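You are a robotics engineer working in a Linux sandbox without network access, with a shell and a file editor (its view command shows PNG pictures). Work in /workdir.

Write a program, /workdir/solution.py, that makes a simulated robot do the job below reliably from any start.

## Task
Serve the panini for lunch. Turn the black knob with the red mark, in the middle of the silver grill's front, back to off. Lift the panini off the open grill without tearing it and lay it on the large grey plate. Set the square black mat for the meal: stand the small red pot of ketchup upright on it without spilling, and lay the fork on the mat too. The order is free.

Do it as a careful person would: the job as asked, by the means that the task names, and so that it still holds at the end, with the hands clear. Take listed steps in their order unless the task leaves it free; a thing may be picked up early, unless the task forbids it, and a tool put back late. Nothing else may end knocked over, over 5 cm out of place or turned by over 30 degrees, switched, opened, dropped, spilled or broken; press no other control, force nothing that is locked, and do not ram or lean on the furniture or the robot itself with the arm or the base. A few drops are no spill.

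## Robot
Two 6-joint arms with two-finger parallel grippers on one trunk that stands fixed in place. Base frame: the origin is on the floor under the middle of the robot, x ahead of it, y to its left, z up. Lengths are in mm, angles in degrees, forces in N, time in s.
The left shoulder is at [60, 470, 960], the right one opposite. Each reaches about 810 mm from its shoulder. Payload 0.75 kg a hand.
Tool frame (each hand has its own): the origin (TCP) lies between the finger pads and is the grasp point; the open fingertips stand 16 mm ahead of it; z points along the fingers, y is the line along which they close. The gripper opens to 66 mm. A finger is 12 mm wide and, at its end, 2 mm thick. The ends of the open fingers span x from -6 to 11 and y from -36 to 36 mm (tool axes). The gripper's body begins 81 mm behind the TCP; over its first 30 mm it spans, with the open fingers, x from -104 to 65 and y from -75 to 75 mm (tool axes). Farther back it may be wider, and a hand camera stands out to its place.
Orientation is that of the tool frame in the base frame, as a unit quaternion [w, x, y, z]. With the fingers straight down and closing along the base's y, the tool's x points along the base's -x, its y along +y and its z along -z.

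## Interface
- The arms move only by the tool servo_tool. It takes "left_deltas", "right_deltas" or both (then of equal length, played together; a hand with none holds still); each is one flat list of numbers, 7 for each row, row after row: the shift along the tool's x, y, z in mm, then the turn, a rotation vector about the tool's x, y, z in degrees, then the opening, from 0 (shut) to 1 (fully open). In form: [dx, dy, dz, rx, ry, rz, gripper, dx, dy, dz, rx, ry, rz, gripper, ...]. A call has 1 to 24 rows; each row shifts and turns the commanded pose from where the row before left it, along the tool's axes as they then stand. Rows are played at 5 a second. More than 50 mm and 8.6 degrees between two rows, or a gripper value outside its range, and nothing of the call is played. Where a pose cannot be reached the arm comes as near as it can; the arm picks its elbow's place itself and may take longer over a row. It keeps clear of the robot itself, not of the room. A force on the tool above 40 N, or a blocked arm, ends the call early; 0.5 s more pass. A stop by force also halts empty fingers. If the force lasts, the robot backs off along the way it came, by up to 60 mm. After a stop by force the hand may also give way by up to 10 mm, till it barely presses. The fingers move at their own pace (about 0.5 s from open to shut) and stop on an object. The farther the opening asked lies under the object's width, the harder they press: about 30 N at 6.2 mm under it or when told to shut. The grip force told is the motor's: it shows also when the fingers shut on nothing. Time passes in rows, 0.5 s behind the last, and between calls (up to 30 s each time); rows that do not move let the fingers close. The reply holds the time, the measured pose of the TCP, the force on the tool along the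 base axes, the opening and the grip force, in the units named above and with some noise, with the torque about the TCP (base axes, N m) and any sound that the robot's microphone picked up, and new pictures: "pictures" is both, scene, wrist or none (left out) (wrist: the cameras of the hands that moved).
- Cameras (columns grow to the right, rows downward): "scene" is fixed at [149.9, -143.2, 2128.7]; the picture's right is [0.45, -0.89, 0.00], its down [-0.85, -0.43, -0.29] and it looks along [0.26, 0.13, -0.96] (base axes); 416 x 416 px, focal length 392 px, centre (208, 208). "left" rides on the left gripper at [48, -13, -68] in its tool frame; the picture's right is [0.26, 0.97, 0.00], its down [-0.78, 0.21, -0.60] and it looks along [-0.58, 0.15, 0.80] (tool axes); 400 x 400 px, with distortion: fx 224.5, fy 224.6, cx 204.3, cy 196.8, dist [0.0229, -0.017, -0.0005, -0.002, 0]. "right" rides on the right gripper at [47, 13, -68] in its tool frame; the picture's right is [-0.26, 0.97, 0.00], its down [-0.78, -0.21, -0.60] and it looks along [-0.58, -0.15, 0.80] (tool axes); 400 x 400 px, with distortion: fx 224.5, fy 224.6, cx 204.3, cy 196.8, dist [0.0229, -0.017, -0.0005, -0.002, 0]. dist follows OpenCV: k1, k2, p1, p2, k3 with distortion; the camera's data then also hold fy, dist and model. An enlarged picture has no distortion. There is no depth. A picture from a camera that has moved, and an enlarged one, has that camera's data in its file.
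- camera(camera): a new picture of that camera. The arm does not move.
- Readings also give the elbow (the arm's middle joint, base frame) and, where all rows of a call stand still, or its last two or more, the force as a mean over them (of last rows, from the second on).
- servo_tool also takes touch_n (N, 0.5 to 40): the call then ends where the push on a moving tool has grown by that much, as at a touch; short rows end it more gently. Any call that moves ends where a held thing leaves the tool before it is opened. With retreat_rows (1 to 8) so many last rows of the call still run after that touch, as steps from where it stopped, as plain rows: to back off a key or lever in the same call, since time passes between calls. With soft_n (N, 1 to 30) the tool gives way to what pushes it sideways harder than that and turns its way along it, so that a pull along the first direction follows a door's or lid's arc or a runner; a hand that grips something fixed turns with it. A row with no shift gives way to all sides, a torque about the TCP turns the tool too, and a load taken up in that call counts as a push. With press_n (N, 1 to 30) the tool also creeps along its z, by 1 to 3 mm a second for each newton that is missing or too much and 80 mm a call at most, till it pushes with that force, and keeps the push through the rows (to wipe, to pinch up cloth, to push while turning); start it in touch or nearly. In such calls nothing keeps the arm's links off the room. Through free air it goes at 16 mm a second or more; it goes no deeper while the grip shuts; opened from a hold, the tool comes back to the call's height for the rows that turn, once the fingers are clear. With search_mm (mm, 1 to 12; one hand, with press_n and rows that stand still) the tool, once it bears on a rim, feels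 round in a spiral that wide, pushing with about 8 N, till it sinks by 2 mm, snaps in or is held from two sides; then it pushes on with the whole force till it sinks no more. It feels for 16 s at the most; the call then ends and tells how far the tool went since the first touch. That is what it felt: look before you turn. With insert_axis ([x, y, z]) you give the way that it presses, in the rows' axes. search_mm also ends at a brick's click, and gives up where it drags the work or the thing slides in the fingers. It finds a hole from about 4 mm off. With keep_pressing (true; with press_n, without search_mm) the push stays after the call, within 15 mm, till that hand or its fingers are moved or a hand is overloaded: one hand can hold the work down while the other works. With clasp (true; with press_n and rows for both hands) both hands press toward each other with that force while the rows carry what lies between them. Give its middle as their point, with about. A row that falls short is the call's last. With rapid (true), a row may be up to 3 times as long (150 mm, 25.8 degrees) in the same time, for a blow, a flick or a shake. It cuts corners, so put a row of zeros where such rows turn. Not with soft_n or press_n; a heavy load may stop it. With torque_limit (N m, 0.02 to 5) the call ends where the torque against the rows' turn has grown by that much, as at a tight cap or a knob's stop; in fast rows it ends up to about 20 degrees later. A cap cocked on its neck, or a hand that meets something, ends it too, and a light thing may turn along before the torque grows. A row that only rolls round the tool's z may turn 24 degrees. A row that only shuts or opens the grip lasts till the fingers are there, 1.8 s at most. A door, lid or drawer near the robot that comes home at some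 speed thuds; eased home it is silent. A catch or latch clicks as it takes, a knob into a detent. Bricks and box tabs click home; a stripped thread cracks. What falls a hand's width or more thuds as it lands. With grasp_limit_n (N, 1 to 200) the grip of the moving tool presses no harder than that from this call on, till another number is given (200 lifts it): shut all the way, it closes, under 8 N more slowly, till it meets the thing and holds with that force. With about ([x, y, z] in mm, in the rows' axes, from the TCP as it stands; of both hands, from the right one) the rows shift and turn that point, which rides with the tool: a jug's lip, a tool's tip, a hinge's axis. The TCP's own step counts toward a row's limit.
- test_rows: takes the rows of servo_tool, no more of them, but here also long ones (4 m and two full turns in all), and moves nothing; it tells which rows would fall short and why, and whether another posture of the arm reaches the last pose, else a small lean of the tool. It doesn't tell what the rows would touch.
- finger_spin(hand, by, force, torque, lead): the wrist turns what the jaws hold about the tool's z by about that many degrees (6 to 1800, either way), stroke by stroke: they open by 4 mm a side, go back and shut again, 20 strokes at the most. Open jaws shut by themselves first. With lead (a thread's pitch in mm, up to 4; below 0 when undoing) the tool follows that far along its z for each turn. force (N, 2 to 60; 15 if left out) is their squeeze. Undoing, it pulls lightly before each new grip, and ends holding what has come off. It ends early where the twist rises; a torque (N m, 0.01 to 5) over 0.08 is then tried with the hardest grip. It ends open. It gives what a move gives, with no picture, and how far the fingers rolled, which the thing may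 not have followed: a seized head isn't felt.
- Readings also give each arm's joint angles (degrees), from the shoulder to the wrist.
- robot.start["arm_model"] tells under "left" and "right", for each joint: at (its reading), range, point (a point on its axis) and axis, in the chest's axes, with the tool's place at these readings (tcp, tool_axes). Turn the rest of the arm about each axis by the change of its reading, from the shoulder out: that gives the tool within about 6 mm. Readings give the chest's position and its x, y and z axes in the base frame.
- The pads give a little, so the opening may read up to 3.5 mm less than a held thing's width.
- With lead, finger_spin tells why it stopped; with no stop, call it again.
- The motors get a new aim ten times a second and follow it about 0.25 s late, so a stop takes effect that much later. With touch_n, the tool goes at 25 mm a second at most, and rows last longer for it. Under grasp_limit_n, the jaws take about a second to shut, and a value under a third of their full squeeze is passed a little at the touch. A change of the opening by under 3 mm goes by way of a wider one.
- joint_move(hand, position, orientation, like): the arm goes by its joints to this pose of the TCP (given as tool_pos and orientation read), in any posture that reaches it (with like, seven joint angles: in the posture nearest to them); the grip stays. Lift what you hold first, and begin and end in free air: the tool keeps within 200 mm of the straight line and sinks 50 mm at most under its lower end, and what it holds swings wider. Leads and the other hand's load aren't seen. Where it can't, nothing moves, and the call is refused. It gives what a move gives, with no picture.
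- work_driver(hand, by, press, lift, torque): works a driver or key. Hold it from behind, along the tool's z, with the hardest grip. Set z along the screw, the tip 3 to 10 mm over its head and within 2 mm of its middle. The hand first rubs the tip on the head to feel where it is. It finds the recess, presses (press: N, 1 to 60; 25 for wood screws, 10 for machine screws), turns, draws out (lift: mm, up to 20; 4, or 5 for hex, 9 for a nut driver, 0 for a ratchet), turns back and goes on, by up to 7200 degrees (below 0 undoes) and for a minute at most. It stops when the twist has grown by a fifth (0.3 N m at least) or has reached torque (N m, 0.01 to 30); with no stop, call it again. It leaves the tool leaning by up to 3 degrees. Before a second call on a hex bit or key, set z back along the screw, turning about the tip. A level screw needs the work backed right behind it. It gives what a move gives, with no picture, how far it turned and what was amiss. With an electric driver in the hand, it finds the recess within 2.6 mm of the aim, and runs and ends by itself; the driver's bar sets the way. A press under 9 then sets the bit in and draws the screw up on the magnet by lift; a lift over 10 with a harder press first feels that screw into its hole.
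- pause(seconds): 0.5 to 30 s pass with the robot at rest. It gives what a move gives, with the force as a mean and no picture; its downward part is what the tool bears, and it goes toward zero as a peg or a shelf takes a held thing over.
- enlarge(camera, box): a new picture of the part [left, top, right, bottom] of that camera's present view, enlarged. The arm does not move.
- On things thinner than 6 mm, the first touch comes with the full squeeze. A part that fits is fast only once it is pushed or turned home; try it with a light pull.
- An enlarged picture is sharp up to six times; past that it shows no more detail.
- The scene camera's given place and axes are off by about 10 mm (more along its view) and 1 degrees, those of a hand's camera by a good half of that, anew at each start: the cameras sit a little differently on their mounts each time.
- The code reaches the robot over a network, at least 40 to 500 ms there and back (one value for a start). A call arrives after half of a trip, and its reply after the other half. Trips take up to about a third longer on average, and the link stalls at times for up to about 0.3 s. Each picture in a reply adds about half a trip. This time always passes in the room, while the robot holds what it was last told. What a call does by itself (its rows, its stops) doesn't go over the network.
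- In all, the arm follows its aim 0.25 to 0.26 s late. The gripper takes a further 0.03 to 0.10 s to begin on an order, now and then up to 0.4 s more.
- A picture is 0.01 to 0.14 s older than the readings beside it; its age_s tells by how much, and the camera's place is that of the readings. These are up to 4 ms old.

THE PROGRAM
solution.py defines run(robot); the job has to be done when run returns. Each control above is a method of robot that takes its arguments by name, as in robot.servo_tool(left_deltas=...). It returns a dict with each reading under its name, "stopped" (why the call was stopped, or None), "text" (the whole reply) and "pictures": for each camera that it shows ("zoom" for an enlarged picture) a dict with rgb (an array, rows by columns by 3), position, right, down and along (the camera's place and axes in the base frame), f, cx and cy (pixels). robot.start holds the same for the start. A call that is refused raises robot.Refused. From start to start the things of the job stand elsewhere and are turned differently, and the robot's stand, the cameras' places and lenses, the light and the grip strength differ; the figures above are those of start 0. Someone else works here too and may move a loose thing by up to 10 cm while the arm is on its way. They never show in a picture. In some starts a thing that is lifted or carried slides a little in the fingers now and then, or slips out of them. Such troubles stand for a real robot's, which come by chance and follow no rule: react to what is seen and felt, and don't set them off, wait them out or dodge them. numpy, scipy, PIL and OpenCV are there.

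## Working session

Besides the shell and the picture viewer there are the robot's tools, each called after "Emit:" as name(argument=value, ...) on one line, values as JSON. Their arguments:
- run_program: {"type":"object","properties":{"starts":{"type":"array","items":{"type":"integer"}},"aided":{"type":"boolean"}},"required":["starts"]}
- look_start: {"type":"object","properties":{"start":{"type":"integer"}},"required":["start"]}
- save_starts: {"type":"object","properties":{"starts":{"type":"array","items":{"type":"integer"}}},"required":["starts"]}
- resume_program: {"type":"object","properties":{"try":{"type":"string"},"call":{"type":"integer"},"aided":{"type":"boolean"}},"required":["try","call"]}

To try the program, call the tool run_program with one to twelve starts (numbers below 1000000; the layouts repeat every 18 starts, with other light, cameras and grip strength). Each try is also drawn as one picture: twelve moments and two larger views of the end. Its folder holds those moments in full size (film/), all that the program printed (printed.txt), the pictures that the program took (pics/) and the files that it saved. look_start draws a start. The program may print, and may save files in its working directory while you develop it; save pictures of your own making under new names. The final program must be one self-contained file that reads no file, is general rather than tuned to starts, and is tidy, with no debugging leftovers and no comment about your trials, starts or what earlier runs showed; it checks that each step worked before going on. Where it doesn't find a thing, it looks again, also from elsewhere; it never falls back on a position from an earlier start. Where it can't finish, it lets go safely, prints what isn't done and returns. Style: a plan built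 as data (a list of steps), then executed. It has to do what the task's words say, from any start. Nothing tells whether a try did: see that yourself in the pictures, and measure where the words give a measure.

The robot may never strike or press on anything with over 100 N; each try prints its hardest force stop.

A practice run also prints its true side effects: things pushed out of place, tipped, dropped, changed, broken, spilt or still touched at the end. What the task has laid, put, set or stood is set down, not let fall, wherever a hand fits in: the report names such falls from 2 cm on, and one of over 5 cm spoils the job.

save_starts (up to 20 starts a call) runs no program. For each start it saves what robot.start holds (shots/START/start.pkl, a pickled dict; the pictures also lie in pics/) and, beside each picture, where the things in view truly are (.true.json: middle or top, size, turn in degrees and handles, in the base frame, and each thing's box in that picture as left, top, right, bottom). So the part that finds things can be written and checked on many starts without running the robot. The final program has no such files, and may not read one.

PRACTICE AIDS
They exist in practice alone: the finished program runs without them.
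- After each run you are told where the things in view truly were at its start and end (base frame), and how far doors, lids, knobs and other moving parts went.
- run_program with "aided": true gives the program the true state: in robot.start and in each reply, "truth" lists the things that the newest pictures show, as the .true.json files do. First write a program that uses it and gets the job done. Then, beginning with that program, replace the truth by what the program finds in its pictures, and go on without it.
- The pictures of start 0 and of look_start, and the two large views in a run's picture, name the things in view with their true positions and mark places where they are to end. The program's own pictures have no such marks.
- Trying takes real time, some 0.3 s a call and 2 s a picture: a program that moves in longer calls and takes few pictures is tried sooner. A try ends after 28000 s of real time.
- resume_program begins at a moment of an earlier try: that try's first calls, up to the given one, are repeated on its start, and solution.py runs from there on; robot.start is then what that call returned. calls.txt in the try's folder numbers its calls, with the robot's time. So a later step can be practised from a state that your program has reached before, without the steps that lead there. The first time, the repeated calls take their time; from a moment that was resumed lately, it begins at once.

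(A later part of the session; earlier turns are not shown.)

```bash
cd /workdir && cat src/p5* src/p6*
```

```text
# ---------------------------------------------------------------- the arms

CLEAR = 1100.0      # at this height the hand passes over all that it works with


def tool_pose(place, yaw, pitch, roll=0.0):
    return np.r_[place[:3], yaw, pitch, roll]


def shifted(pose, shift):
    return np.r_[pose[:3] + shift, pose[3:]]


def backed(pose, distance):
    return shifted(pose, -distance * attitude(*pose[3:])[:, 2])


def vantage(pose, distance):
    """From where the hand's camera sees what the tool would take in this pose."""
    return shifted(pose, attitude(*pose[3:]) @ [0.2 * distance, 0, -distance])


def raised(pose, z):
    return np.r_[pose[:2], z, pose[3:]]


class Arm:
    """One arm. Its poses are x, y, z, yaw, pitch and roll of where the fingers truly are to be."""

    def __init__(self, robot, side):
        self.robot, self.side = robot, side
        self.outward = 1 if side == "left" else -1
        self.shoulder = np.add(robot.start["chest position"], robot.start["arm_model"][side]["point"][1])
        self.rest = np.array([200, 680 * self.outward, 1190, 50 * self.outward, 90, 0])
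        self.offsets = np.zeros(6)
        self.doubt = self.first_doubt = self.likely_offsets()
        across = np.array([self.outward * 0.256, 0.967, 0])
        along = np.array([-0.5765, self.outward * 0.153, 0.8025])
        self.mount = self.drawn_mount = (
            np.array([46.8, -self.outward * 12.5, -67.5]),
            Rotation.from_matrix(np.stack([across, np.cross(along, across), along], 1)).as_matrix())
        self.finger_pictures = []
        self.way = np.zeros(6)
        self.grip = 1.0
        self.pose = np.array([0, 0, 0, 0, 90, 0.0])
        self.read(robot.start)
        self.lose_command()

    def likely_offsets(self):
        """Covariance of the joints' offsets, which partly cancel in the place of the tool."""
        joints = np.array([0, 20, 50, 0, 100, 0.0])
        shifts = np.stack([forward(0, joints + one)[0] - forward(0, joints)[0] for one in np.eye(6)], 1)
        return np.linalg.inv(np.diag(np.array([1.2, 1.2, 1.5, 2.5, 2.5, 2.5]) ** -2) + shifts.T @ shifts / 5**2)

    def read(self, reply):
        side = self.side
        axes = Rotation.from_quat(np.roll(reply[f"{side}_orientation"], -1)).as_matrix()
        senses = np.where([1, 0, 0, 1, 0, 1], -self.outward, 1)
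        near = np.delete(reply[f"{side}_joint angles"], 2) * senses
        self.joints = inverse(self.shoulder, np.array(reply[f"{side}_tool_pos"]), axes, near)
        self.opening = reply[f"{side}_opening"]
        self.reply = reply

    @property
    def place(self):
        return forward(self.shoulder, self.joints + self.offsets)[0]

    def command_for(self, joints):
        """What has to be commanded for these readings, given the joints' sag and friction."""
        upper, fore = np.sin(np.radians([joints[1] + ELBOW_SKEW, joints[1] + joints[2]]))
        out = (forward(0, joints)[0] * heading(joints[0])).sum()
        load = (2 * UPPER_ARM * upper + FOREARM * fore + 0.5 * out) / 1000
        sag = np.array([0, 0.08 + 1.6 * load, 0.25, 0, 0.12, 0])
        friction = np.array([0.15, 0.5 + 0.62 * abs(load), 0.5, 0.15, 0.23, 0.18])
        return forward(self.shoulder, joints - sag + self.way * friction)

    def lose_command(self):
        """After a stop the commanded pose is only guessed, till sync sets it anew."""
        self.aim = self.joints
        self.command = self.command_for(self.joints)
        self.synced = False
        self.pose = self.pose_of(*forward(self.shoulder, self.joints + self.offsets))

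    def pose_of(self, place, axes):
        """The pose with these axes whose angles lie nearest to those last aimed at."""
        angles = optimize.least_squares(
            lambda angles: np.r_[turn_vector(attitude(*angles).T @ axes), 0.1 * (angles - self.pose[3:])],
            self.pose[3:]).x
        return np.r_[place, angles]

    def sync(self):
        if not self.synced:
            place, axes = self.command
            self.read(self.robot.joint_move(hand=self.side, position=place.tolist(),
                                            orientation=np.roll(Rotation.from_matrix(axes).as_quat(), 1).tolist()))
            self.synced = True

    def strain(self, poses):
        """0 where the arm takes a pose with ease, and 1 or more where it nears a limit."""
        yaw, pitch = poses[..., 3], np.radians(poses[..., 4:5])
        pointing = heading(yaw) * np.cos(pitch) - UP * np.sin(pitch)
        wrist = poses[..., :3] - HAND * pointing - self.shoulder
        span = np.linalg.norm(wrist, axis=-1)
        slope = np.arcsin(wrist[..., 2] / span) - np.arccos(np.minimum(span / (UPPER_ARM + FOREARM), 1))
        forearm = heading(bearing(wrist)) * np.cos(slope)[..., None] + UP * np.sin(slope)[..., None]
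        flex = np.degrees(np.arccos((forearm * pointing).sum(-1).clip(-1, 1)))
        limits = [(span - 500) / 85, (flex - 100) / 18, (25 - flex) / 15, (np.abs(yaw - bearing(wrist)) - 90) / 60]
        return np.max(limits, 0).clip(0)

    def follow(self, poses, grips, **options):
        """Plays a row, or as many as it takes, for each pose; tells why it was stopped, if it was."""
        rows = []
        place, axes = self.command
        for pose, grip in zip(poses, grips):
            aim = inverse(self.shoulder, pose[:3], attitude(*pose[3:]), self.aim + self.offsets) - self.offsets
            aim = aim.clip(LOWEST_JOINTS, HIGHEST_JOINTS)
            self.way = np.clip(self.way + (aim - self.aim) / 0.1, -1, 1)
            self.aim = aim
            self.command = self.command_for(aim)
            shift, swing = self.command[0] - place, turn_vector(axes.T @ self.command[1])
            count = 1 + int(max(np.linalg.norm(shift) / 49, np.linalg.norm(swing) / 8.5))
            for _ in range(count):
                rows.append(np.r_[axes.T @ shift / count, swing / count, grip])
                place, axes = place + shift / count, axes @ turn(swing / count)
        self.pose, self.grip = poses[-1], grips[-1]
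        for first in range(0, len(rows), 24):
            deltas = {f"{self.side}_deltas": np.ravel(rows[first:first + 24]).tolist()}
            self.read(self.robot.servo_tool(**deltas, pictures="none", **options))
            stopped = self.reply["stopped"] or next((key for key in self.reply if "as far as the arm can" in key), None)
            if stopped:
                self.lose_command()
                return stopped
        return None

    def attempt(self, *poses, pace=30.0, grip=None, **options):
        """Goes straight from pose to pose at so many mm a row; tells why it was stopped, if it was."""
        path = [self.pose]
        for pose in poses:
            change = pose - path[-1]
            count = 1 + int(max(np.linalg.norm(change[:3]), 5 * np.linalg.norm(change[3:])) / pace)
            path += list(np.linspace(path[-1], pose, count + 1)[1:])
        grips = np.linspace(self.grip, self.grip if grip is None else grip, len(path))
        return self.follow(path[1:], grips[1:], **options)

    def move(self, *poses, **options):
        stopped = self.attempt(*poses, **options)
        if stopped:
            raise Trouble(f"the {self.side} arm was stopped: {stopped}")

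    def travel(self, pose):
        """Goes to a pose with the hand open, over all that stands on the counter if it is far."""
        far = flat_distance(pose, self.pose) > 100 or abs(pose[3] - self.pose[3]) > 30
        over = [raised(end, CLEAR) for end in (self.pose, pose) if far and end[2] < CLEAR]
        self.move(*over, pose, pace=40, grip=1.0)

    def overlook(self, place, distance):
        """Goes to where the camera sees a place from as steeply above as the arm allows."""
        poses = np.array([vantage(tool_pose(place, bearing(place[:3] - self.shoulder), pitch), distance)
                          for pitch in range(70, 39, -5)])
        self.travel(poses[self.strain(poses).clip(0.9).argmin()])

    @property
    def parked(self):
        return flat_distance(self.rest, self.pose) < 10

    def park(self):
        if not self.parked:
            self.travel(self.rest)

    def set_grip(self, grip, **options):
        self.follow([self.pose] * 2, [grip] * 2, **options)

    def view(self):
        """A picture from the hand's camera, taken at rest and in free air."""
        self.sync()
        self.read(self.robot.pause(seconds=0.5))
        picture = self.robot.camera(camera=self.side)["pictures"][self.side]
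        if self.opening > FULL_OPENING - 1:
            self.find_mount(picture)
        joints, (mount_place, mount_axes) = self.joints, self.mount

        def stand(offsets):
            place, axes = forward(self.shoulder, joints + offsets)
            return place + axes @ mount_place, axes @ mount_axes

        self.offsets = 0.96 * self.offsets      # they change with the posture, so older looks count for less
        self.doubt = 0.92 * self.doubt + 0.08 * self.first_doubt
        view = View(picture, stand, self.offsets, self.doubt)
        for side in (-1, 1):
            corners = (FINGER_HULL + [0, self.opening / 2, 0]) * [1, side, 1]
            view.hide(view.lens((corners - mount_place) @ mount_axes))
        return view

    def find_mount(self, picture):
        """Finds how the camera sits from the open fingers, which stand out in the mean of its pictures."""
        if len(self.finger_pictures) >= 6:
            return
        self.finger_pictures.append(picture["rgb"])
        view = View(dict(picture, rgb=np.mean(self.finger_pictures, 0)), lambda _: self.drawn_mount,
                    np.zeros(6), np.eye(6))
        _, guess = max((search(view, FINGERS, np.r_[0, 0, z, 0, 0, 0], 16, [0])[0] for z in range(-15, 16, 3)),
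                       key=lambda peak: peak[0])
        fingers = fit(view, FINGERS, guess, [5, 5, 5, 0.6, 0.6, 0.6])
        if fingers.support > 0.5:
            back = axes_of(fingers.pose).T
            self.mount = back @ (self.drawn_mount[0] - fingers.pose[:3]), back @ self.drawn_mount[1]


# ---------------------------------------------------------------- keeping track of the things

@dataclass(eq=False)
class Thing:
    name: str
    shape: Shape
    level: float                # height of its frame: its foot, or the surface on which things lie
    top: float                  # its height over the counter
    discs: list                 # its footprint, as x and radius of discs along its length
    pose: np.ndarray = None     # as the arm that looked at it last has measured it
    in_scene: np.ndarray = None # as the scene camera saw it last
    measured_by: Arm = None

    def footprint(self, poses):
        """Middles and radii of its discs at these poses."""
        along, radii = np.transpose(self.discs)
        return poses[..., None, :3] + along[:, None] * heading(poses[..., None, 3]), radii

    def gap(self, middles, radii):
        """How far other discs keep from it."""
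        own, own_radii = self.footprint(self.pose)
        return (flat_distance(middles[..., None, :], own) - own_radii - radii[:, None]).min((-1, -2))


MAT_HALF, GRILL_HALF = np.array([150, 145]), np.array([120, 159])
WORKTOP_MIDDLE, WORKTOP_HALF = np.array([540.0, 0.0]), np.array([290, 680])


class Kitchen:
    """The two arms and what is known of the things."""

    def __init__(self, robot):
        self.robot = robot
        self.arms = Arm(robot, "left"), Arm(robot, "right")
        self.grill = Thing("grill", GRILL, COUNTER + 94, 134, [(0, 190)])
        self.mat = Thing("mat", MAT, COUNTER + 6, 6, [(0, 150)])
        self.plate = Thing("plate", PLATE, COUNTER + 7, 25, [(0, 136)])
        self.panini = Thing("panini", PANINI, self.grill.level, 47, [(-30, 45), (30, 45)])
        self.pot = Thing("pot", POT, COUNTER, 46, [(0, 45)])
        self.fork = Thing("fork", FORK, COUNTER, 22, [(x, 13) for x in range(-85, 86, 34)])
        self.things = [self.grill, self.panini, self.mat, self.plate, self.pot, self.fork]
        self.knob_angle = None
        self.surveyed = False

    def nearest_arm(self, place):
        return min(self.arms, key=lambda arm: flat_distance(arm.shoulder, place))

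    def level_under(self, thing, place):
        """The height at which a thing rests if the scene camera sees it at this place."""
        if thing in (self.grill, self.mat, self.plate):
            return thing.level
        for base, half in ((self.grill, GRILL_HALF), (self.mat, MAT_HALF), (self.plate, [110, 110])):
            if base.in_scene is not None and (np.abs(relative(place, base.in_scene)[:2]) < half).all():
                return base.level
        return COUNTER

    def see_in_scene(self, thing, view, around, reach, least):
        """Looks for a thing in a scene picture; if it has moved, so does the arm's measure of it."""
        within = 45 if thing is self.grill else 180
        for level in [thing.level] + [COUNTER + 7] * (thing is self.panini):
            sighting = recognise(view, thing.shape, np.r_[around[:2], level, 0, 0, 0], reach, within)
            pose = sighting.pose
            if sighting.support > least and abs(self.level_under(thing, pose) - level) < 20:
                break
        else:
            return False
        pose = np.r_[pose[:2], self.level_under(thing, pose), pose[3], 0, 0]
        if thing.in_scene is None or thing.pose is None:
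            thing.pose, thing.measured_by = pose, None
        elif flat_distance(pose, thing.in_scene) > 14:
            thing.pose = np.r_[thing.pose[:2] + pose[:2] - thing.in_scene[:2], pose[2:]]
        thing.in_scene = pose
        return True

    def survey(self):
        """Finds all things with the scene camera, the arms out of its way."""
        if self.surveyed and all(arm.parked for arm in self.arms):
            return
        for arm in self.arms:
            arm.park()
        view = mosaic(self.robot)
        self.surveyed = True
        for thing in self.things:
            if thing is self.grill and thing.pose is not None:
                continue
            if thing is self.mat and self.grill.in_scene is not None:
                view.hide(view.pixels(placed(oval(190, 200, 0) + [40, 0, 0], self.grill.in_scene)))
            if thing in (self.panini, self.pot, self.fork):
                thing.pose = None
            if not self.see_in_scene(thing, view, WORKTOP_MIDDLE, WORKTOP_HALF, 0.55):
                thing.pose = thing.in_scene = None

    def check_on(self, thing):
        """Follows a thing that may have been moved, while the hand is full."""
        if thing.in_scene is not None:
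            view = close_up(self.robot, thing.in_scene, thing.shape.radius + 130)
            self.see_in_scene(thing, view, thing.in_scene, 120, 0.4)

    def see_from_hand(self, arm, thing, view, around, reach, within=180.0):
        """Looks for a thing in a hand's picture; one with true edges also sets the joints' offsets right."""
        view.offsets, view.doubt = arm.offsets, arm.doubt * (1e-4 if thing is self.panini else 1)
        if thing is self.grill:
            yaw = None if thing.in_scene is None else thing.in_scene[3]
            sighting = recognise(view, GRILL_FRONT, around, reach, min(within, 9), yaw)
        else:
            sighting = recognise(view, thing.shape, around, reach, within)
        if sighting.support < 0.5:
            return None
        if thing is not self.panini:
            arm.offsets, arm.doubt = sighting.offsets, sighting.doubt
        thing.pose, thing.measured_by = np.r_[sighting.pose[:2], around[2], sighting.pose[3], 0, 0], arm
        return sighting

    def measure(self, arm, thing, reach, within=180.0, view=None):
        sighting = self.see_from_hand(arm, thing, view or arm.view(), thing.pose, reach, within)
        if sighting is None:
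            raise Trouble(f"the {arm.side} hand does not see the {thing.name} where it was")
        return sighting

    def hunt(self, thing):
        """Looks over the worktop with the hands' cameras for what the scene camera does not show."""
        for arm, azimuth in itertools.product(self.arms, (-50, -25, 0, 20)):
            place = arm.shoulder + 520 * heading(azimuth * arm.outward)
            around = np.r_[place[:2], thing.level, 0, 0, 0]
            arm.overlook(around, 280)
            view = arm.view()
            found = any(self.see_from_hand(arm, thing, view, shifted(around, [x, y, 0]), 100)
                        for x, y in itertools.product((-100, 20, 140), (-120, 0, 120)))
            if found:
                return
            if azimuth > 0:
                arm.park()
        raise Trouble(f"the {thing.name} is nowhere to be seen")

    def need(self, *things):
        for thing in things:
            if thing.pose is None:
                self.hunt(thing)

    def pair(self, thing, base):
        """The poses of two things, if it can be as one and the same camera sees them."""
        if thing.in_scene is not None and base.in_scene is not None:
            return thing.in_scene, base.in_scene
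        self.need(thing, base)
        return thing.pose, base.pose

    def use(self, arm):
        """Clears the other arm out of the way."""
        for other in self.arms:
            if other is not arm:
                other.park()
        return arm
```

```bash
cd /workdir && cat src/p7* src/p8* src/p9* dev/debug.py dev/sumlog.py dev/ed.py dev/build.py
```

```text
# ---------------------------------------------------------------- the knob

KNOB_OUT = PANEL_AXES[:, 2]


def knob_pose(grill, angle, back=0.0):
    """The pads on the knob's bar, the hand leaning in from above, turned clockwise about the knob's axis."""
    axes = axes_of(grill) @ turn(-angle * KNOB_OUT) @ attitude(0, 48)
    yaw, tilt, roll = Rotation.from_matrix(axes).as_euler("ZYZ", degrees=True)
    place = placed(KNOB + (15 + back) * KNOB_OUT, grill) - axes @ [2.5, 0, 9]
    return tool_pose(place, yaw, tilt - 90, roll)


def face_grill(kitchen, arm):
    """Measures the grill from afar and then from in front of its knob."""
    arm.overlook(placed([-80, 0, -20], kitchen.grill.pose), 250)
    kitchen.measure(arm, kitchen.grill, 70)
    arm.travel(vantage(knob_pose(kitchen.grill.pose, 0), 130))
    kitchen.measure(arm, kitchen.grill, 40)


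def read_knob(kitchen, arm):
    """Looks at the knob from close by; its red mark tells how far it is turned clockwise from off."""
    arm.move(vantage(knob_pose(kitchen.grill.pose, 0), 55), grip=1.0)
    view = arm.view()
    grill = kitchen.measure(arm, kitchen.grill, 25, view=view)
    angles = np.arange(-40.0, 130.0)
    marks = np.array([9, 11, 13])[:, None, None] * heading(angles + 90) + 18 * UP
    pixels = view.pixels(placed(KNOB + marks @ PANEL_AXES.T, grill.pose), grill.offsets)
    red = sample(redness(view.rgb), pixels).mean(0)
    red -= np.median(red)
    if red.max() < 0.08:
        raise Trouble("the knob's red mark is not in view")
    kitchen.knob_angle = np.average(angles, weights=(red - red.max() / 2).clip(0))


def knob_is_off(kitchen):
    return kitchen.knob_angle is not None and kitchen.knob_angle < 5


def turn_knob_off(kitchen):
    """In strokes, since the hand cannot swing down to the counter: first by the bar's ends, then by its faces."""
    kitchen.need(kitchen.grill)
    arm = kitchen.use(kitchen.nearest_arm(kitchen.grill.pose))
    face_grill(kitchen, arm)
    read_knob(kitchen, arm)
    for _ in range(5):
        if knob_is_off(kitchen):
            break
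        angle, grill = kitchen.knob_angle, kitchen.grill.pose
        first, last, gap = (angle - 90, -52, 62) if angle > 52 else (angle, -7, 46)
        arm.move(knob_pose(grill, first, back=35), grip=gap / FULL_OPENING)
        arm.move(knob_pose(grill, first), pace=10)
        arm.set_grip(0.0, grasp_limit_n=14)
        if arm.opening > 2:
            stroke = [knob_pose(grill, part) for part in np.linspace(first, last, 14)]
            arm.follow(stroke, [0.0] * len(stroke))
        arm.set_grip(min(arm.opening + 20, FULL_OPENING) / FULL_OPENING)
        arm.move(backed(arm.pose, 35), pace=15)
        read_knob(kitchen, arm)
    arm.move(backed(arm.pose, 60))


# ---------------------------------------------------------------- the panini

def look_at_panini(kitchen, arm):
    """Its place in the grill's frame, and how far its middle lies behind the grill's front edge."""
    from_close_by = kitchen.grill.pose, arm.offsets, arm.doubt
    arm.overlook(placed([-50, -35, 0], kitchen.grill.pose), 250)
    view = arm.view()
    kitchen.measure(arm, kitchen.grill, 60, view=view)
    kitchen.measure(arm, kitchen.panini, 140, view=view)
    middle = relative(kitchen.panini.pose, kitchen.grill.pose)
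    kitchen.grill.pose, arm.offsets, arm.doubt = from_close_by
    return middle, middle[0] + GRILL_HALF[0]


def draw_forward(kitchen, arm, middle, distance, depth):
    """Draws the panini toward the front edge with two fingertips, since it is wider than the jaws open."""
    start = placed(middle + [-12, 0, 56 - depth], kitchen.grill.pose)
    poses = np.array([tool_pose(start, bearing(start - arm.shoulder), pitch) for pitch in (42, 38, 35)])
    press = poses[arm.strain(poses).clip(0.9).argmin()]
    end = shifted(press, -distance * heading(kitchen.grill.pose[3]))
    arm.move(shifted(backed(press, 30), 20 * UP), grip=0.5)
    arm.move(press, pace=10)
    arm.move(end, pace=5)
    arm.move(shifted(end, 40 * UP), pace=15)


def pinch_pose(kitchen, arm, middle):
    """One finger under the end that juts out, just short of the grill's edge, and one over it."""
    grill = kitchen.grill.pose
    slant = np.clip(bearing(placed(middle, grill) - arm.shoulder) - grill[3] - 30, -30, -20)
    tip = middle - (middle[0] + GRILL_HALF[0] + 6) / np.cos(np.radians(slant)) * heading(slant)
    return tool_pose(placed(tip - 10 * heading(slant) + 25 * UP, grill), grill[3] + slant, 10, -90)


def lay_pose(kitchen, arm, held):
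    """Where the hand lets go of the panini, whose middle lies at held from it; it follows the fingers a little."""
    plate = kitchen.plate.pose
    yaw = bearing(plate[:3] - arm.shoulder) - 30
    return tool_pose(plate[:3] - turn([0, 0, yaw]) @ (held - [20, 0, 0]) + 40 * UP, yaw, 35, -90)


def panini_is_served(kitchen):
    return flat_distance(*kitchen.pair(kitchen.panini, kitchen.plate)) < 60


def serve_panini(kitchen):
    kitchen.need(kitchen.grill, kitchen.plate, kitchen.panini)
    if kitchen.panini.pose[2] < kitchen.grill.level - 20:
        raise Trouble("the panini is neither on the grill nor on the plate")
    arm = kitchen.use(kitchen.nearest_arm(kitchen.grill.pose))
    arm.overlook(kitchen.plate.pose, 260)
    kitchen.measure(arm, kitchen.plate, 140)
    face_grill(kitchen, arm)
    middle, behind = look_at_panini(kitchen, arm)
    for depth in (11, 11, 13, 15, 17):
        if behind < 34:
            break
        draw_forward(kitchen, arm, middle, min(behind - 11, 82), depth)
        middle, behind = look_at_panini(kitchen, arm)
    if behind > 40:
        raise Trouble("the panini does not come to the grill's edge")

    pinch = pinch_pose(kitchen, arm, middle)
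    arm.move(tool_pose(pinch[:3] + [-95, 15, 65], pinch[3], 30, -45), shifted(backed(pinch, 75), -22 * UP))
    kitchen.see_from_hand(arm, kitchen.grill, arm.view(), kitchen.grill.pose, 24, within=3)
    pinch = pinch_pose(kitchen, arm, middle)
    arm.move(backed(pinch, 55))
    for _ in range(4):
        arm.move(pinch, pace=10)
        arm.set_grip(0.0, grasp_limit_n=6)
        if arm.opening < 42:
            break
        arm.set_grip(1.0)
        pinch = backed(pinch, 6)
    if not 12 < arm.opening < 42:
        raise Trouble("the fingers have not got the panini")
    held = turn([0, 0, -pinch[3]]) @ (placed(middle, kitchen.grill.pose) - pinch[:3]) * [1, 1, 0]
    lifted = shifted(pinch, 45 * UP)
    arm.move(lifted, pace=10)
    kitchen.check_on(kitchen.plate)
    over = raised(lay_pose(kitchen, arm, held), lifted[2] - 30)
    arm.move(shifted(lifted, -110 * heading(kitchen.grill.pose[3])), over, pace=20)
    for _ in range(2):
        kitchen.check_on(kitchen.plate)
        lay = lay_pose(kitchen, arm, held)
        arm.move(shifted(lay, 55 * UP), pace=15)
    arm.move(lay, pace=8)

    upper_finger = attitude(*lay[3:])[:, 1] * np.sign(attitude(*lay[3:])[2, 1])
    opened = shifted(lay, (FULL_OPENING - arm.opening) / 2 * upper_finger)
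    arm.move(opened, pace=4, grip=1.0)
    out = shifted(opened, -28 * heading(lay[3]))
    arm.move(out, shifted(out, 14 * UP - 32 * heading(lay[3])), pace=7)
    arm.move(shifted(arm.pose, 70 * UP - 10 * heading(lay[3])), pace=20)


# ---------------------------------------------------------------- the pot and the fork

@dataclass
class Hold:
    """A way to take a thing: the tool's pose in the thing's frame."""
    place: np.ndarray
    yaw: float
    pitch: float

    def at(self, poses):
        x, y, z = self.place
        yaws = poses[..., 3]
        places = poses[..., :3] + x * heading(yaws) + y * heading(yaws + 90) + z * UP
        return np.concatenate([places, np.stack(np.broadcast_arrays(yaws + self.yaw, self.pitch, 0), -1)], -1)


def hold(pads, yaw, pitch):
    return Hold(pads - attitude(yaw, pitch) @ [2.5, 0, 9], yaw, pitch)


def pot_holds():
    """By the wall, one finger inside and well over the ketchup."""
    return [hold(42 * heading(yaw + side) + 35 * UP, yaw, pitch)
            for yaw in range(0, 360, 20) for side in (-90, 90) for pitch in (80, 70, 60, 52)]


def fork_holds():
    """Across the handle near the middle, the fingertips down on the counter."""
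    return [hold([-14, 0, 7 * np.sin(np.radians(pitch)) + 5 * np.cos(np.radians(pitch)) - 1], yaw, pitch)
            for yaw in (0, 180) for pitch in (85, 75, 65, 57, 50)]


def awkwardness(kitchen, arm, thing, poses):
    """How hard it is for an arm to be at these poses; its camera, under the wrist, must clear the things."""
    poses[..., 3] = bearing(poses[..., :3] - arm.shoulder) + wrap(poses[..., 3] - bearing(poses[..., :3] - arm.shoulder))
    strain = arm.strain(poses)
    pitch = np.radians(poses[..., 4:5])
    camera = poses[..., :3] + (75 * np.sin(pitch) - 65 * np.cos(pitch)) * UP - 90 * heading(poses[..., 3])
    bumps = [(other.gap(camera[..., None, :], np.array([45])) < 0) & (camera[..., 2] < COUNTER + other.top + 12)
             for other in obstacles(kitchen, thing)]
    return strain + 10 * (strain - 0.9).clip(0) + 5 * np.sum(bumps, 0)


def obstacles(kitchen, thing):
    return [other for other in (kitchen.grill, kitchen.plate, kitchen.pot, kitchen.fork)
            if other is not thing and other.pose is not None]


def margin_on_mat(mat, middles, radii):
    return (MAT_HALF - np.abs(relative(middles, mat)[..., :2]) - radii[:, None]).min((-1, -2))


def carrying_height(kitchen, thing, spots):
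    """How far to lift a thing so that it clears what lies along its way to these spots."""
    start = thing.pose[:4]
    ends = np.c_[spots[:, :3], start[3] + wrap(spots[:, 3] - start[3])]
    middles, radii = thing.footprint(np.linspace(start, ends, 12))
    tops = np.full(len(spots), 8)
    for other in obstacles(kitchen, thing):
        gaps = other.gap(middles, radii)
        tops = np.maximum(tops, (gaps.min(0) < np.minimum(gaps[0] - 3, 25)) * (other.top + 6))
    return tops + 20


def free_spots(kitchen, thing):
    """Poses for a thing on the mat and their cost: clear of the edges and the other thing, squarely if it can be."""
    mat = kitchen.mat.pose
    x, y, yaw = np.mgrid[-100:101:12.5, -100:101:12.5, 0:360:15].reshape(3, -1)
    spots = np.c_[placed(np.c_[x, y, 0 * x], mat), mat[3] + yaw]
    middles, radii = thing.footprint(spots)
    margins = [margin_on_mat(mat, middles, radii)] + [other.gap(middles, radii) for other in obstacles(kitchen, thing)]
    costs = 8 * np.exp(-np.array(margins).clip(-99) / 14).sum(0)
    if thing is kitchen.fork:
        off_middle = flat_distance(middles, mat).min(-1)
        costs += 0.4 * (yaw % 90 != 0) + np.exp(-off_middle / 40)
    spots, costs = spots[costs < 6], costs[costs < 6]
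    return spots, costs + carrying_height(kitchen, thing, spots) / 25


def best_release(kitchen, arm, thing, grip, spots):
    poses, costs = spots
    releases = grip.at(poses)
    costs = costs + awkwardness(kitchen, arm, thing, releases)
    costs += np.abs(releases[:, 3] - grasp_pose(arm, thing, grip)[3]) / 300
    return costs.min(), releases[costs.argmin()], poses[costs.argmin()]


def grasp_pose(arm, thing, grip):
    pose = grip.at(thing.pose)
    azimuth = bearing(pose[:3] - arm.shoulder)
    return tool_pose(pose, azimuth + wrap(pose[3] - azimuth), pose[4])


def best_hold(kitchen, thing, holds, arms):
    spots = free_spots(kitchen, thing)
    if not len(spots[0]):
        raise Trouble(f"there is no room for the {thing.name} on the mat")
    options = []
    for arm, grip in itertools.product(arms, holds):
        grasp = grasp_pose(arm, thing, grip)
        cost = awkwardness(kitchen, arm, thing, grasp) + (90 - grip.pitch) / 50
        cost += abs(grasp[3] - bearing(grasp[:3] - arm.shoulder)) / 200
        cost += 5 * (arm.strain(vantage(grasp, 115)) - 1).clip(0)
        if cost < 4:
            options.append((cost + best_release(kitchen, arm, thing, grip, spots)[0], arm, grip))
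    if not options:
        raise Trouble(f"the {thing.name} is out of reach")
    return min(options, key=lambda option: option[0])[1:]


def close_in(kitchen, arm, thing, holds):
    """Comes nearer look by look, to make sure that the thing is still there; gives the hold to use."""
    setback = thing.shape.radius / 3
    arm.overlook(shifted(thing.pose, -setback * heading(bearing(thing.pose[:3] - arm.shoulder))), 210)
    kitchen.measure(arm, thing, 55, within=20)
    _, grip = best_hold(kitchen, thing, holds, [arm])
    for distance in (115, 55):
        before, grasp = thing.pose, grasp_pose(arm, thing, grip)
        arm.travel(vantage(shifted(grasp, -setback * heading(grasp[3])), distance))
        kitchen.measure(arm, thing, 20, within=10)
        if thing is kitchen.fork:   # from close by its ends are not well seen
            thing.pose[:3] -= relative(thing.pose, before)[0] * heading(before[3])
    return grip


def put_on_mat(kitchen, thing, holds, gap):
    kitchen.need(kitchen.mat, thing)
    arm = kitchen.use(best_hold(kitchen, thing, holds, kitchen.arms)[0])
    if kitchen.mat.measured_by is not arm:
        arm.overlook(kitchen.mat.pose, 280)
        kitchen.measure(arm, kitchen.mat, 140, within=40)
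    for other in (kitchen.pot, kitchen.fork):
        if other.in_scene is not None and kitchen.mat.in_scene is not None:
            other.pose = shifted(other.in_scene, kitchen.mat.pose[:3] - kitchen.mat.in_scene[:3])
    grip = close_in(kitchen, arm, thing, holds)
    grasp = grasp_pose(arm, thing, grip)
    arm.move(backed(grasp, 40), pace=20, grip=gap / FULL_OPENING)
    arm.move(grasp, pace=8)
    arm.set_grip(0.0, grasp_limit_n=200)
    if not 1.5 < arm.opening < 20:
        raise Trouble(f"the fingers have not got the {thing.name}")

    for _ in range(2):
        kitchen.check_on(kitchen.mat)
        _, release, spot = best_release(kitchen, arm, thing, grip, free_spots(kitchen, thing))
        z = grasp[2] + carrying_height(kitchen, thing, spot[None])[0]
        arm.move(raised(arm.pose, z), pace=8)
        arm.move(raised(release, z), pace=15)
    arm.move(shifted(release, -UP), pace=6)
    arm.set_grip((arm.opening + 18) / FULL_OPENING)
    arm.move(backed(arm.pose, 45), pace=12)
    arm.move(shifted(arm.pose, 50 * UP))


def is_on_mat(kitchen, thing):
    pose, mat = kitchen.pair(thing, kitchen.mat)
    return margin_on_mat(mat, *thing.footprint(pose)) > 3


# ---------------------------------------------------------------- the plan

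@dataclass
class Step:
    name: str
    act: Callable
    is_done: Callable


PLAN = [
    Step("turn the grill's knob to off", turn_knob_off, knob_is_off),
    Step("lay the panini on the plate", serve_panini, panini_is_served),
    Step("lay the fork on the mat",
         lambda kitchen: put_on_mat(kitchen, kitchen.fork, fork_holds(), gap=44),
         lambda kitchen: is_on_mat(kitchen, kitchen.fork)),
    Step("stand the pot of ketchup on the mat",
         lambda kitchen: put_on_mat(kitchen, kitchen.pot, pot_holds(), gap=36),
         lambda kitchen: is_on_mat(kitchen, kitchen.pot)),
]
TRIES = 3


def let_go(arm):
    """Sets down what the hand may hold, opens it and draws it clear."""
    if arm.pose[2] >= CLEAR and arm.grip > 0:
        return
    if arm.grip == 0 and arm.opening > 1.5:
        arm.attempt(raised(arm.pose, COUNTER + 15), pace=5, touch_n=8)
    arm.set_grip(max(arm.grip, min((arm.opening + 20) / FULL_OPENING, 1.0)))
    arm.attempt(backed(arm.pose, 50), pace=12)
    arm.attempt(raised(arm.pose, max(arm.pose[2], CLEAR)), pace=20)


def carry_out(step, kitchen):
    """Looks, acts and looks again till the step is done or the tries are spent; tells whether it is done."""
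    for tries_left in range(TRIES, -1, -1):
        try:
            kitchen.survey()
            if step.is_done(kitchen):
                return True
            if tries_left:
                step.act(kitchen)
        except (Trouble, kitchen.robot.Refused) as trouble:
            print(f"{step.name}: {trouble}")
            for arm in kitchen.arms:
                let_go(arm)
    return False


def run(robot):
    kitchen = Kitchen(robot)
    done = {}
    for step in PLAN * 2:   # the second round sees to it that all still holds
        done[step.name] = carry_out(step, kitchen)
    undone = [name for name, is_done in done.items() if not is_done]
    print("Not done: " + "; ".join(undone) if undone else "The panini is served.")
import pickle,traceback,time
np.set_printoptions(suppress=True,precision=1,linewidth=200)
_LOG=open('log.txt','w'); _N=[0,0.0]; _SEEN=[]
def _log(*a): print('%3d %5.1f'%tuple(_N),*a,file=_LOG,flush=True)
class _Proxy:
    def __init__(s,r): s.r=r; s.start=r.start; s.Refused=r.Refused
    def __getattr__(s,n):
        f=getattr(s.r,n)
        def g(**k):
            out=f(**k); _N[0]+=1; _N[1]=out.get('clock',_N[1])
            if out.get('sound') or 'sound' in out.get('text','').lower(): _log('SOUND',out.get('sound'),[l for l in out['text'].split('\n') if 'sound' in l.lower()])
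            if out.get('stopped'): _log('STOP',out['stopped'])
            s.last=out
            return out
        return g
def _caller(skip):
    f=[x for x in traceback.extract_stack() if x.name not in skip and not x.name.startswith('_')][-1]; return f'{f.name}:{f.lineno}'
_follow0=Arm.follow
def _follow(self,poses,grips,**o):
    r=_follow0(self,poses,grips,**o); rp=self.reply
    _log(self.side[0],_caller(('follow','attempt','move','travel','overlook','set_grip')),np.round(poses[-1]),'off',self.place-poses[-1][:3],'w %.1f/%.0f g %.1f'%(self.opening,grips[-1]*66,rp[self.side+'_grasp_force']),'F',np.round(rp[self.side+'_ft_force']),r or '')
    return r
Arm.follow=_follow
_rec0=recognise
def recognise(view,shape,around,reach,*a,**k):
    t=time.time(); s=_rec0(view,shape,around,reach,*a,**k); name=[n for n,v in globals().items() if v is shape][0]
    _log('   SEE#%d'%len(_SEEN),name,'scene' if 'dist' not in view.picture else 'hand','%.2f'%s.support,s.pose[:4],'from',np.round(around[:4]),'offs',s.offsets,'%.1fs'%(time.time()-t))
    cl=dict(zip(view.stand.__code__.co_freevars,[c.cell_contents for c in view.stand.__closure__]))
    if 'self' in cl: cl['shoulder']=cl.pop('self').shoulder
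    _SEEN.append(dict(picture=view.picture,plain=view.plain>0,cl=cl,offsets=view.offsets,doubt=view.doubt,shape=name,around=np.array(around),reach=reach,a=a,k=k,pose=s.pose.copy(),support=s.support,soff=s.offsets,call=_N[0]))
    return s
_rk0=read_knob
def read_knob(*a):
    r=_rk0(*a); _log('   KNOB %.1f'%a[0].knob_angle); return r
_run0=run
def run(robot):
    try: _run0(_Proxy(robot))
    except BaseException: _log(traceback.format_exc()); raise
    finally: pickle.dump(_SEEN,open('seen.pkl','wb'))
_print0=print
def print(*a,**k):
    _print0(*a,**k)
    if 'file' not in k: _log('PRINT',*a)
import sys,glob,re
for d in sorted(glob.glob(f'/workdir/runs/{sys.argv[1]}_*'),key=lambda s:int(s.split('start')[1])):
    L=open(d+'/log.txt').read().split('\n'); out=[]
    prev=0
    for l in L:
        if 'KNOB' in l: out.append('K%s'%round(float(l.split()[-1])))
        elif m:=re.search(r'(\w+):\d+ \[.*off \[(.*?)\] w ([\d.]+)/(\d+)',l):
            shut=m[4]=='0'
            if shut and not prev: out.append('%s:%s'%(m[1][:1],m[3]))
            if not shut and prev and abs(float(lastw)-float(firstw))>1.5: out[-1]+='>'+lastw
            if shut and not prev: firstw=m[3]
            if m[1]=='draw_forward' and m[4]=='33' and 'draw' not in last: out.append('d')
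            prev=shut; lastw=m[3]; last=m[1]
        elif m:=re.search(r'SEE#(\d+) (\w+) (\w+) ([\d.]+)',l):
            if float(m[4])<(0.6 if m[3]=='hand' else 0.7): out.append('[#%s %s %s %s]'%(m[1],m[2][:7],m[3][0],m[4]))
        elif 'STOP' in l: out.append('STOP@'+l.split()[0])
        elif 'SOUND' in l: out.append('SOUND@'+l.split()[0]+l[15:60])
        elif 'PRINT' in l and 'served' not in l: out.append('!'+l.split(':',1)[1][:45]+'!')
    print(d.split('start')[1],' '.join(out))
def sub(part,old,new,count=1):
    import glob
    p=glob.glob(f'/workdir/src/p{part}*.py')[0]; s=open(p).read()
    assert s.count(old)>=1,('missing',old)
    assert count==0 or s.count(old)==count,('many',s.count(old),old)
    open(p,'w').write(s.replace(old,new))
import sys,glob
parts=sorted(glob.glob('/workdir/src/p*.py'))
def source(upto=9): return ''.join(open(p).read() for p in parts if int(p.split('/')[-1][1])<=upto)
if __name__=='__main__':
    s=source()+''.join('\n\n'+open(f).read() for f in sys.argv[1:])
    open('/workdir/solution.py','w').write(s)
```

```bash
cd /workdir && ls . runs | head -150; ls shots | tr '\n' ' '; cat dev/fk.py /tmp/x5.py dev/seen.py dev/multi.py dev/data.py
```

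```text
.:
dev
log.txt
pics
runs
shots
solution.py
src
src_v1
start0
v

runs:
003_start0
004_start0
005_start0
005_start22
005_start3
006_start3
007_start3
008_start3
009_start3
010_start0
010_start16
010_start3
011_start2
012_start2
013_start3
014_start3
015_start3
016_start3
017_start3
018_start18
018_start33
019_start19
019_start23
019_start24
019_start25
019_start29
019_start32
020_start21
021_start36
021_start37
021_start38
021_start40
021_start41
021_start42
022_start43
022_start44
022_start45
022_start46
022_start47
022_start48
022_start49
022_start50
022_start51
022_start52
022_start53
022_start57
023_start40
023_start45
023_start54
023_start55
023_start56
023_start57
023_start58
023_start59
024_start45
024_start55
024_start56
024_start57
024_start58
024_start59
025_start55
026_start55
0 1 10 11 12 13 14 15 16 17 2 3 4 5 6 7 8 9 import sys; _a=sys.argv; __name__='m'
exec(open('/workdir/dev/seen.py').read())
D=[]
for f in sorted(glob.glob('/workdir/runs/*/fork.pkl')):
    for j,e in enumerate(pickle.load(open(f,'rb'))): e['run']=f.split('/')[-2]; e['j']=j; D.append(e)
def top(v,p,half=(130,60),cell=1.0,z=6):
    x,y=np.mgrid[-half[0]:half[0]:cell,-half[1]:half[1]:cell]
    px=v.pixels(placed(np.stack([x,y,0*x+z],-1),p))
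    return (sample(v.rgb,px)*v.shows(px)[...,None]).transpose(1,0,2)
def ztrue(e):
    t=e['truth']['fork']; return t
def top3(v,p,zx,zz,half=(125,30),cell=0.5):
    x,y=np.mgrid[-half[0]:half[0]:cell,-half[1]:half[1]:cell]
    px=v.pixels(placed(np.stack([x,y,np.interp(x,zx,zz)],-1),p))
    return (sample(v.rgb,px)*v.shows(px)[...,None]).transpose(1,0,2)
D=[e for i,e in enumerate(D) if not(e['run']=='024_start55' and e['j'] in(14,15,16))]
for r,a,b in (('58',(418,490,-77),(485,232,-90)),('59',(353,528,-150),(475,392,-152)),('55',(344,428,154),(618,304,178)),('54',(532,470,38),(581,243,-1)),('40',(418,490,-77),(484,225,-90)),('45',(520,511,-134),(563,316,180))):
    S=[e for e in load('023_start'+r) if e['shape']=='FORK' and 'shoulder' not in e['cl']]
    sel=[(S[-1],b)] if r!='58' else [(S[3],b)]
    if r in('54','40'): sel.append((S[0],a))
    if r=='59': sel.append((S[3],(335,465,-150)))
    for e,t in sel: e.update(kind='scene',run='023_'+r,true=np.r_[t[:2],912,t[2],0,0]); D.append(e)
exec(open('/workdir/dev/fk.py').read())
K={'scene':[i for i,e in enumerate(D) if e['kind']=='scene'],'far':[i for i,e in enumerate(D) if e['kind']=='hand55']}
K['115']=[i+1 for i in K['far']]; K['55']=[i+2 for i in K['far']]
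def job(a):
    k,i=a; e=D[i]; v=mkview(e); t=e['true']
    if k=='scene': s=recognise(v,FORK,np.r_[540,0,913,0,0,0],WORKTOP_HALF)
    else: s=recognise(v,FORK,t+[0,0,2,3,0,0],*{'far':(55,50),'115':(20,10),'55':(20,10)}[k])
    return [i,s.support,*relative(s.pose,t)[:2],wrap(s.pose[3]-t[3])]
import multiprocessing as mp; cv2.setNumThreads(1); job.__module__='__main__'
with mp.Pool(2) as p:
    for k in K:
        t0=time.time(); o=np.array(p.map(job,[(k,i) for i in K[k]])); lim=45 if k=='scene' else 9
        bad=(np.abs(o[:,3])>lim)|(np.abs(o[:,2])>lim+12)|(np.abs(o[:,4])>7)|(o[:,1]<.55)
        print(k,'%.1fs'%((time.time()-t0)*2/len(o)),'support',np.percentile(o[~bad,1],[0,10,50]).round(2).tolist(),o[~bad,2:].mean(0),o[~bad,2:].std(0),'bad',o[bad].round(2).tolist())
# seen.py RUNDIR [indices]: overlays of the sightings
import sys,glob,pickle,time; sys.path.insert(0,'/workdir/dev')
from build import source
exec(source())
np.set_printoptions(suppress=True,precision=1,linewidth=170)
def load(run): return pickle.load(open(glob.glob(f'/workdir/runs/*{run}*/seen.pkl')[-1],'rb'))
def mkview(e):
    cl=e['cl']
    if 'shoulder' in cl:
        def stand(o):
            p,a=forward(cl['shoulder'],cl['joints']+o); return p+a@cl['mount_place'],a@cl['mount_axes']
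        v=View(e['picture'],stand,e['offsets'],e['doubt'])
    else: v=scene_view(e['picture'])
    v.plain=e['plain'].astype(np.float32); return v
def draw(view,shape,pose,offsets=None,im=None,sc=1,col=(0,255,0)):
    if im is None: im=cv2.resize(view.picture['rgb'],None,fx=sc,fy=sc,interpolation=cv2.INTER_CUBIC).copy()
    for e in shape.edges:
        for u,v in view.pixels(placed(e.points,pose),offsets)[facing_camera(view,e,pose)]: cv2.circle(im,(int((u+.5)*sc),int((v+.5)*sc)),1,col,-1)
    return im
def grid_show(ims,cols,scale=1,name='a'):
    ims=list(ims)
    while len(ims)%cols: ims.append(ims[0]*0)
    im=np.vstack([np.hstack(ims[i:i+cols]) for i in range(0,len(ims),cols)])
    cv2.imwrite(f'/workdir/v/{name}.png',cv2.resize(np.ascontiguousarray(im[:,:,::-1]).astype(np.uint8),None,fx=scale,fy=scale,interpolation=cv2.INTER_AREA))
def overlay(e,label,size=400,pose=None,off=None):
    v=mkview(e); sh=globals()[e['shape']]; pose=e['pose'] if pose is None else pose; off=e['soff'] if off is None else off
    im=draw(v,sh,pose,off)
    if len(im)>800:
        u,w=np.clip(v.pixels(pose[:3]).astype(int)-200,0,len(im)-400); im=im[w:w+400,u:u+400]
    im=cv2.resize(im,(size,size)); cv2.putText(im,label,(3,13),0,0.45,(255,255,0),1); return im
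if __name__=='__main__':
    S=load(sys.argv[1]); idx=[int(x) for x in sys.argv[2:]] or [i for i,e in enumerate(S) if 'shoulder' in e['cl']]
    grid_show([overlay(S[i],'#%d %s %.2f'%(i,S[i]['shape'],S[i]['support'])) for i in idx],min(len(idx),5 if len(idx)>12 else 4),0.8 if len(idx)>12 else 1)
# multi.py run:idx ... : overlays from several runs
import sys; args=sys.argv[1:]; sys.argv=['x']; __name__='m'
exec(open('/workdir/dev/seen.py').read())
ims=[]
for a in args:
    r,ii=a.split(':'); S=load(r)
    for i in ii.split(','): i=int(i); ims.append(overlay(S[i],'%s #%d %s %.2f'%(r,i,S[i]['shape'],S[i]['support'])))
grid_show(ims,min(4,len(ims)),0.8 if len(ims)>8 else 1)
import sys,glob,pickle,time; sys.path.insert(0,'/workdir/dev')
from build import source
exec(source())
np.set_printoptions(suppress=True,precision=1,linewidth=170)
DATA={int(f.split('start')[1].split('/')[0]):pickle.load(open(f,'rb')) for f in sorted(glob.glob('/workdir/runs/01[89]*/data.pkl'))}
def grid_show(ims,cols,scale=1,name='a'):
    ims=list(ims)
    while len(ims)%cols: ims.append(ims[0]*0)
    im=np.vstack([np.hstack(ims[i:i+cols]) for i in range(0,len(ims),cols)])
    cv2.imwrite(f'/workdir/v/{name}.png',cv2.resize(np.ascontiguousarray(im[:,:,::-1]).astype(np.uint8),None,fx=scale,fy=scale,interpolation=cv2.INTER_AREA))
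def top(view,c,half,cell=1.0,yaw=0):
    s=np.arange(-half,half,cell); g=np.stack(np.broadcast_arrays(-s[:,None],-s,0.),-1)@turn([0,0,yaw]).T+c
    return sample(view.rgb,view.pixels(g))
def TP(T,n): return np.array(T[n].get('centre') or T[n]['top'],float)
def true_poses(T):
    P=lambda n,z,dy=0: np.r_[TP(T,n)[:2],z,T[n].get('yaw',0)+dy,0,0]
    g=P('panini',1004)+[42,70,0,0,0,0]
    return dict(mat=P('table mat',916),plate=P('dinner plate',917),pot=P('ramekin',910),grill=g,fork=P('fork',910),panini=P('panini',1004,-48))
def draw(view,shape,pose,offsets=None,im=None,sc=1,col=(0,255,0)):
    if im is None: im=cv2.resize(view.picture['rgb'],None,fx=sc,fy=sc,interpolation=cv2.INTER_CUBIC).copy()
    for e in shape.edges:
        for u,v in view.pixels(placed(e.points,pose),offsets)[facing_camera(view,e,pose)]: cv2.circle(im,(int((u+.5)*sc),int((v+.5)*sc)),1,col,-1)
    return im
class Fake:
    def __init__(s,start): s.start=start
    def pause(s,**k): pass
    def camera(s,camera): return dict(pictures={camera:s.pic})
def replay(d):
    r=Fake(d['start']); A={h:Arm(r,h) for h in('left','right')}
    for a in A.values(): a.read=lambda x:None; a.synced=True
    for e in d['D']:
        a=A[e['h']]; a.joints=e['q']; a.opening=e['w']; r.pic=e['pic']; yield a,e,a.view()
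```

```bash
cd /workdir && python dev/sumlog.py 022 | cut -c1-400; python dev/sumlog.py 023 | cut -c1-500; ls runs/023*start58; cat dev/gather.py
```

```text
43 K80 t:36.0 K40 t:8.8 K0 d d [#23 GRILL_F h 0.56] s:33.9 [#27 PANINI s 0.62] p:7.2 [#39 PANINI s 0.60] p:6.0 [#50 PANINI s 0.60]
44 K81 t:35.7 K40 t:8.8 K0 d s:33.6>30.2 p:7.3 p:6.0
45 [#1 PANINI s 0.54] [#2 PANINI s 0.62] [#5 POT s 0.18] K79 t:35.7 K42 t:8.1 K2 [#12 PANINI s 0.56] [#15 POT s 0.17] d s:34.2>31.1 [#26 PANINI s 0.62] [#30 POT s 0.18] p:6.6 [#38 PANINI s 0.62] [#42 POT s 0.18] [#44 POT h 0.08] [#45 POT h 0.10] p:4.8 [#52 PANINI s 0.62]
46 K80 t:36.1 K40 t:8.5 K0 d s:34.5>30.0 p:6.7 p:6.2
47 K80 t:35.9 K44 t:8.7 K1 d d s:34.1>32.0 [#27 PANINI s 0.52] p:7.1 [#39 PANINI s 0.56] p:6.2 [#50 PANINI s 0.56]
48 K79 t:35.9 K40 t:7.9 K-1 d s:33.6>30.6 p:7.0 p:5.8
49 K80 t:35.8 K39 t:8.3 K-4 d s:33.1>28.6 [#25 PANINI s 0.58] p:7.0 [#37 PANINI s 0.58] p:6.0 [#48 PANINI s 0.58]
50 K79 t:35.9 K40 t:8.4 K-2 d d s:32.4>30.4 p:7.2 p:4.4
51 K80 t:36.0 K40 t:8.4 K-2 d s:34.0>31.0 [#25 PANINI s 0.62] p:6.6 [#37 PANINI s 0.62] p:5.9 [#49 PANINI s 0.62]
52 K81 t:36.1 K40 t:8.7 K1 d s:33.6>31.0 p:6.0 p:5.8
53 K75 t:36.7 K44 t:7.6 K-3 d s:33.7>31.4 p:7.3 p:4.4
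57 K80 t:35.6 K40 t:10.9 STOP@35>0.2 K79 t:35.6 K42 STOP@53 t:0.1 K78 t:35.7 K41 K41 t:0.0 K79 t:35.7 K41 t:0.0 K79 t:36.0 K41 STOP@126 t:0.0 K79 K79 t:35.8 K41 t:0.0 K79 t:35.8 K40 t:0.3 K79 t:35.7 K40 d d d d d ! the panini does not come to the grill's edge! d d d d d ! the panini does not come to the grill's edge! d d d d d ! the panini does not come to the grill's edge! p:6.9 p:6.3 K41 t:8.8 K
40 [#4 POT s 0.17] K80 t:35.9 K39 t:8.3 K-4 [#16 POT s 0.17] d s:33.8>30.7 [#29 PANINI s 0.56] [#33 POT s 0.17] p:7.2 [#41 PANINI s 0.56] [#45 POT s 0.17] [#47 POT h 0.01] [#48 POT h 0.07] p:5.4 [#55 PANINI s 0.56]
45 [#1 PANINI s 0.54] [#5 POT s 0.18] K80 t:35.8 K41 t:8.7 K0 [#14 PANINI s 0.52] [#15 PANINI s 0.67] [#18 POT s 0.18] [#20 PANINI h 0.00] [#21 PANINI h 0.00] [#22 PANINI h 0.34] [#23 PANINI h 0.16] [#24 PANINI h 0.28] [#25 PANINI h 0.34] [#26 PANINI h 0.17] [#27 PANINI h 0.28] [#28 PANINI h 0.17] [#29 PANINI h 0.34] [#30 PANINI h 0.00] [#31 PANINI h 0.25] [#32 PANINI h 0.33] [#33 PANINI h 0.31] [#34 PANINI h 0.25] [#35 PANINI h 0.33] [#36 PANINI h 0.33] [#37 PANINI h 0.38] [#38 PANINI h 0.27] [
54 K80 t:35.7 K39 t:8.7 K-2 d s:33.8>31.2 p:7.5 p:5.9
55 K79 t:35.3 K40 [#11 GRILL_F h 0.55] t:9.1 STOP@41 K2 d s:33.4>29.4 [#37 FORK h 0.50] [#38 FORK h 0.47] ! the left hand does not see the fork where it! [#46 FORK h 0.56] [#47 FORK h 0.52] p:7.0 p:5.8
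56 K79 t:35.7 K39 [#11 GRILL_F h 0.52] t:39.1>18.6 K1 d [#25 GRILL_F h 0.53] s:33.5 [#29 PANINI s 0.67] p:7.2 [#41 PANINI s 0.67] [#49 POT h 0.57] p:5.1 [#52 PANINI s 0.67]
57 K80 t:35.3 K41 t:8.4 K0 d s:33.5>30.5 p:7.2 p:7.0
58 K80 t:35.6 K39 t:8.9 K-1 d s:33.7>30.7 [#29 PANINI s 0.58] p:6.8 [#41 PANINI s 0.58] [#46 FORK s 0.68] [#47 FORK h 0.40] ! the left hand does not see the fork where it! [#48 PANINI s 0.58] [#53 FORK s 0.68] [#54 FORK h 0.42] ! the left hand does not see the fork where it! [#55 PANINI s 0.58] [#60 FORK s 0.68] p:5.5 [#66 PANINI s 0.58] [#71 FORK s 0.69] [#72 FORK h 0.39] ! the left hand does not see the fork where it! [#73 PANINI s 0.58] [#78 FORK s 0.68] [#79 FORK h 0.42] ! the left hand does
59 K80 t:35.9 K40 t:8.7 K-3 d s:34.4 [#26 PLATE s 0.32] [#38 FORK h 0.05] ! the left hand does not see the fork where it! STOP@145 p:25.7 ! the fingers have not got the fork!>5.8 p:6.1 STOP@176 ! the left arm was stopped: stopped in row 15 !>0.1 p:5.8 ! the fork is out of reach! ! the fork is out of reach! ! the fork is out of reach! ! lay the fork on the mat!
calls.txt
film
film.png
log.txt
pics
printed.txt
seen.pkl
solution.py
import pickle
def run(robot):
    T={t['name']:t for t in robot.start['truth']}
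    L,R=Arm(robot,'left'),Arm(robot,'right'); D=[]
    for a in (L,R):
        a.sync(); a.move(np.array([200,680*a.outward,1190,50*a.outward,90,0.]),pace=45)
    m=mosaic(robot); T.update({t['name']:t for t in L.reply.get('truth') or []})
    def shot(a,tag,pose):
        a.move(pose,pace=40); v=a.view(); D.append(dict(h=a.side,tag=tag,pic=v.picture,q=a.joints,w=a.opening,pose=pose))
    def far(a,P,b):
        for pitch in (70,65,60,55,50,45):
            p=vantage(tool_pose(P,bearing(P-a.shoulder),pitch),b)
            if a.strain(p)<0.9: break
        return p
    P=lambda n:np.array(T[n].get('centre') or T[n]['top'],float)
    try:
        shot(L,'mat',far(L,P('table mat'),280))
        shot(L,'fork',far(L,P('fork'),200))
        y=T['fork']['yaw']; az=bearing(P('fork')-L.shoulder); g=tool_pose(P('fork')-27*heading(y)+[0,0,3],az+wrap(y-az,180),75)
        shot(L,'fork',vantage(g,120)); shot(L,'fork',vantage(g,60))
        L.move(raised(L.pose,1100)); shot(L,'pot',far(L,P('ramekin'),200))
        az=bearing(P('ramekin')-L.shoulder); g=tool_pose(P('ramekin')+41*heading(az+90)+[0,0,20],az,65 if flat_distance(P('ramekin'),L.shoulder)<600 else 50)
        shot(L,'pot',vantage(g,110)); shot(L,'pot',vantage(g,55))
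        L.move(raised(L.pose,1150),np.array([200,680,1190,50,90,0.]),pace=45)
        shot(R,'plate',far(R,P('dinner plate'),260))
        K=P('panini')-[96,-69,67]
        shot(R,'grill',far(R,K+[60,0,40],260))
        g=tool_pose(K,0,40); shot(R,'knob',vantage(g,130)); shot(R,'knob',vantage(g,55))
        R.move(vantage(g,130)); R.move(raised(R.pose,1120))
        g=tool_pose(P('panini')+[-12,0,25],bearing(P('panini')-R.shoulder),38)
        shot(R,'panini',shifted(vantage(g,130),[0,0,40])); shot(R,'panini',shifted(vantage(g,60),[0,0,20]))
    except Trouble as e: print(e)
    print([D[i]['tag'] for i in range(len(D))].__len__(),L.mount[0],R.mount[0])
    pickle.dump(dict(D=D,start=robot.start,mosaic=m.picture,T=T),open('data.pkl','wb'))
```

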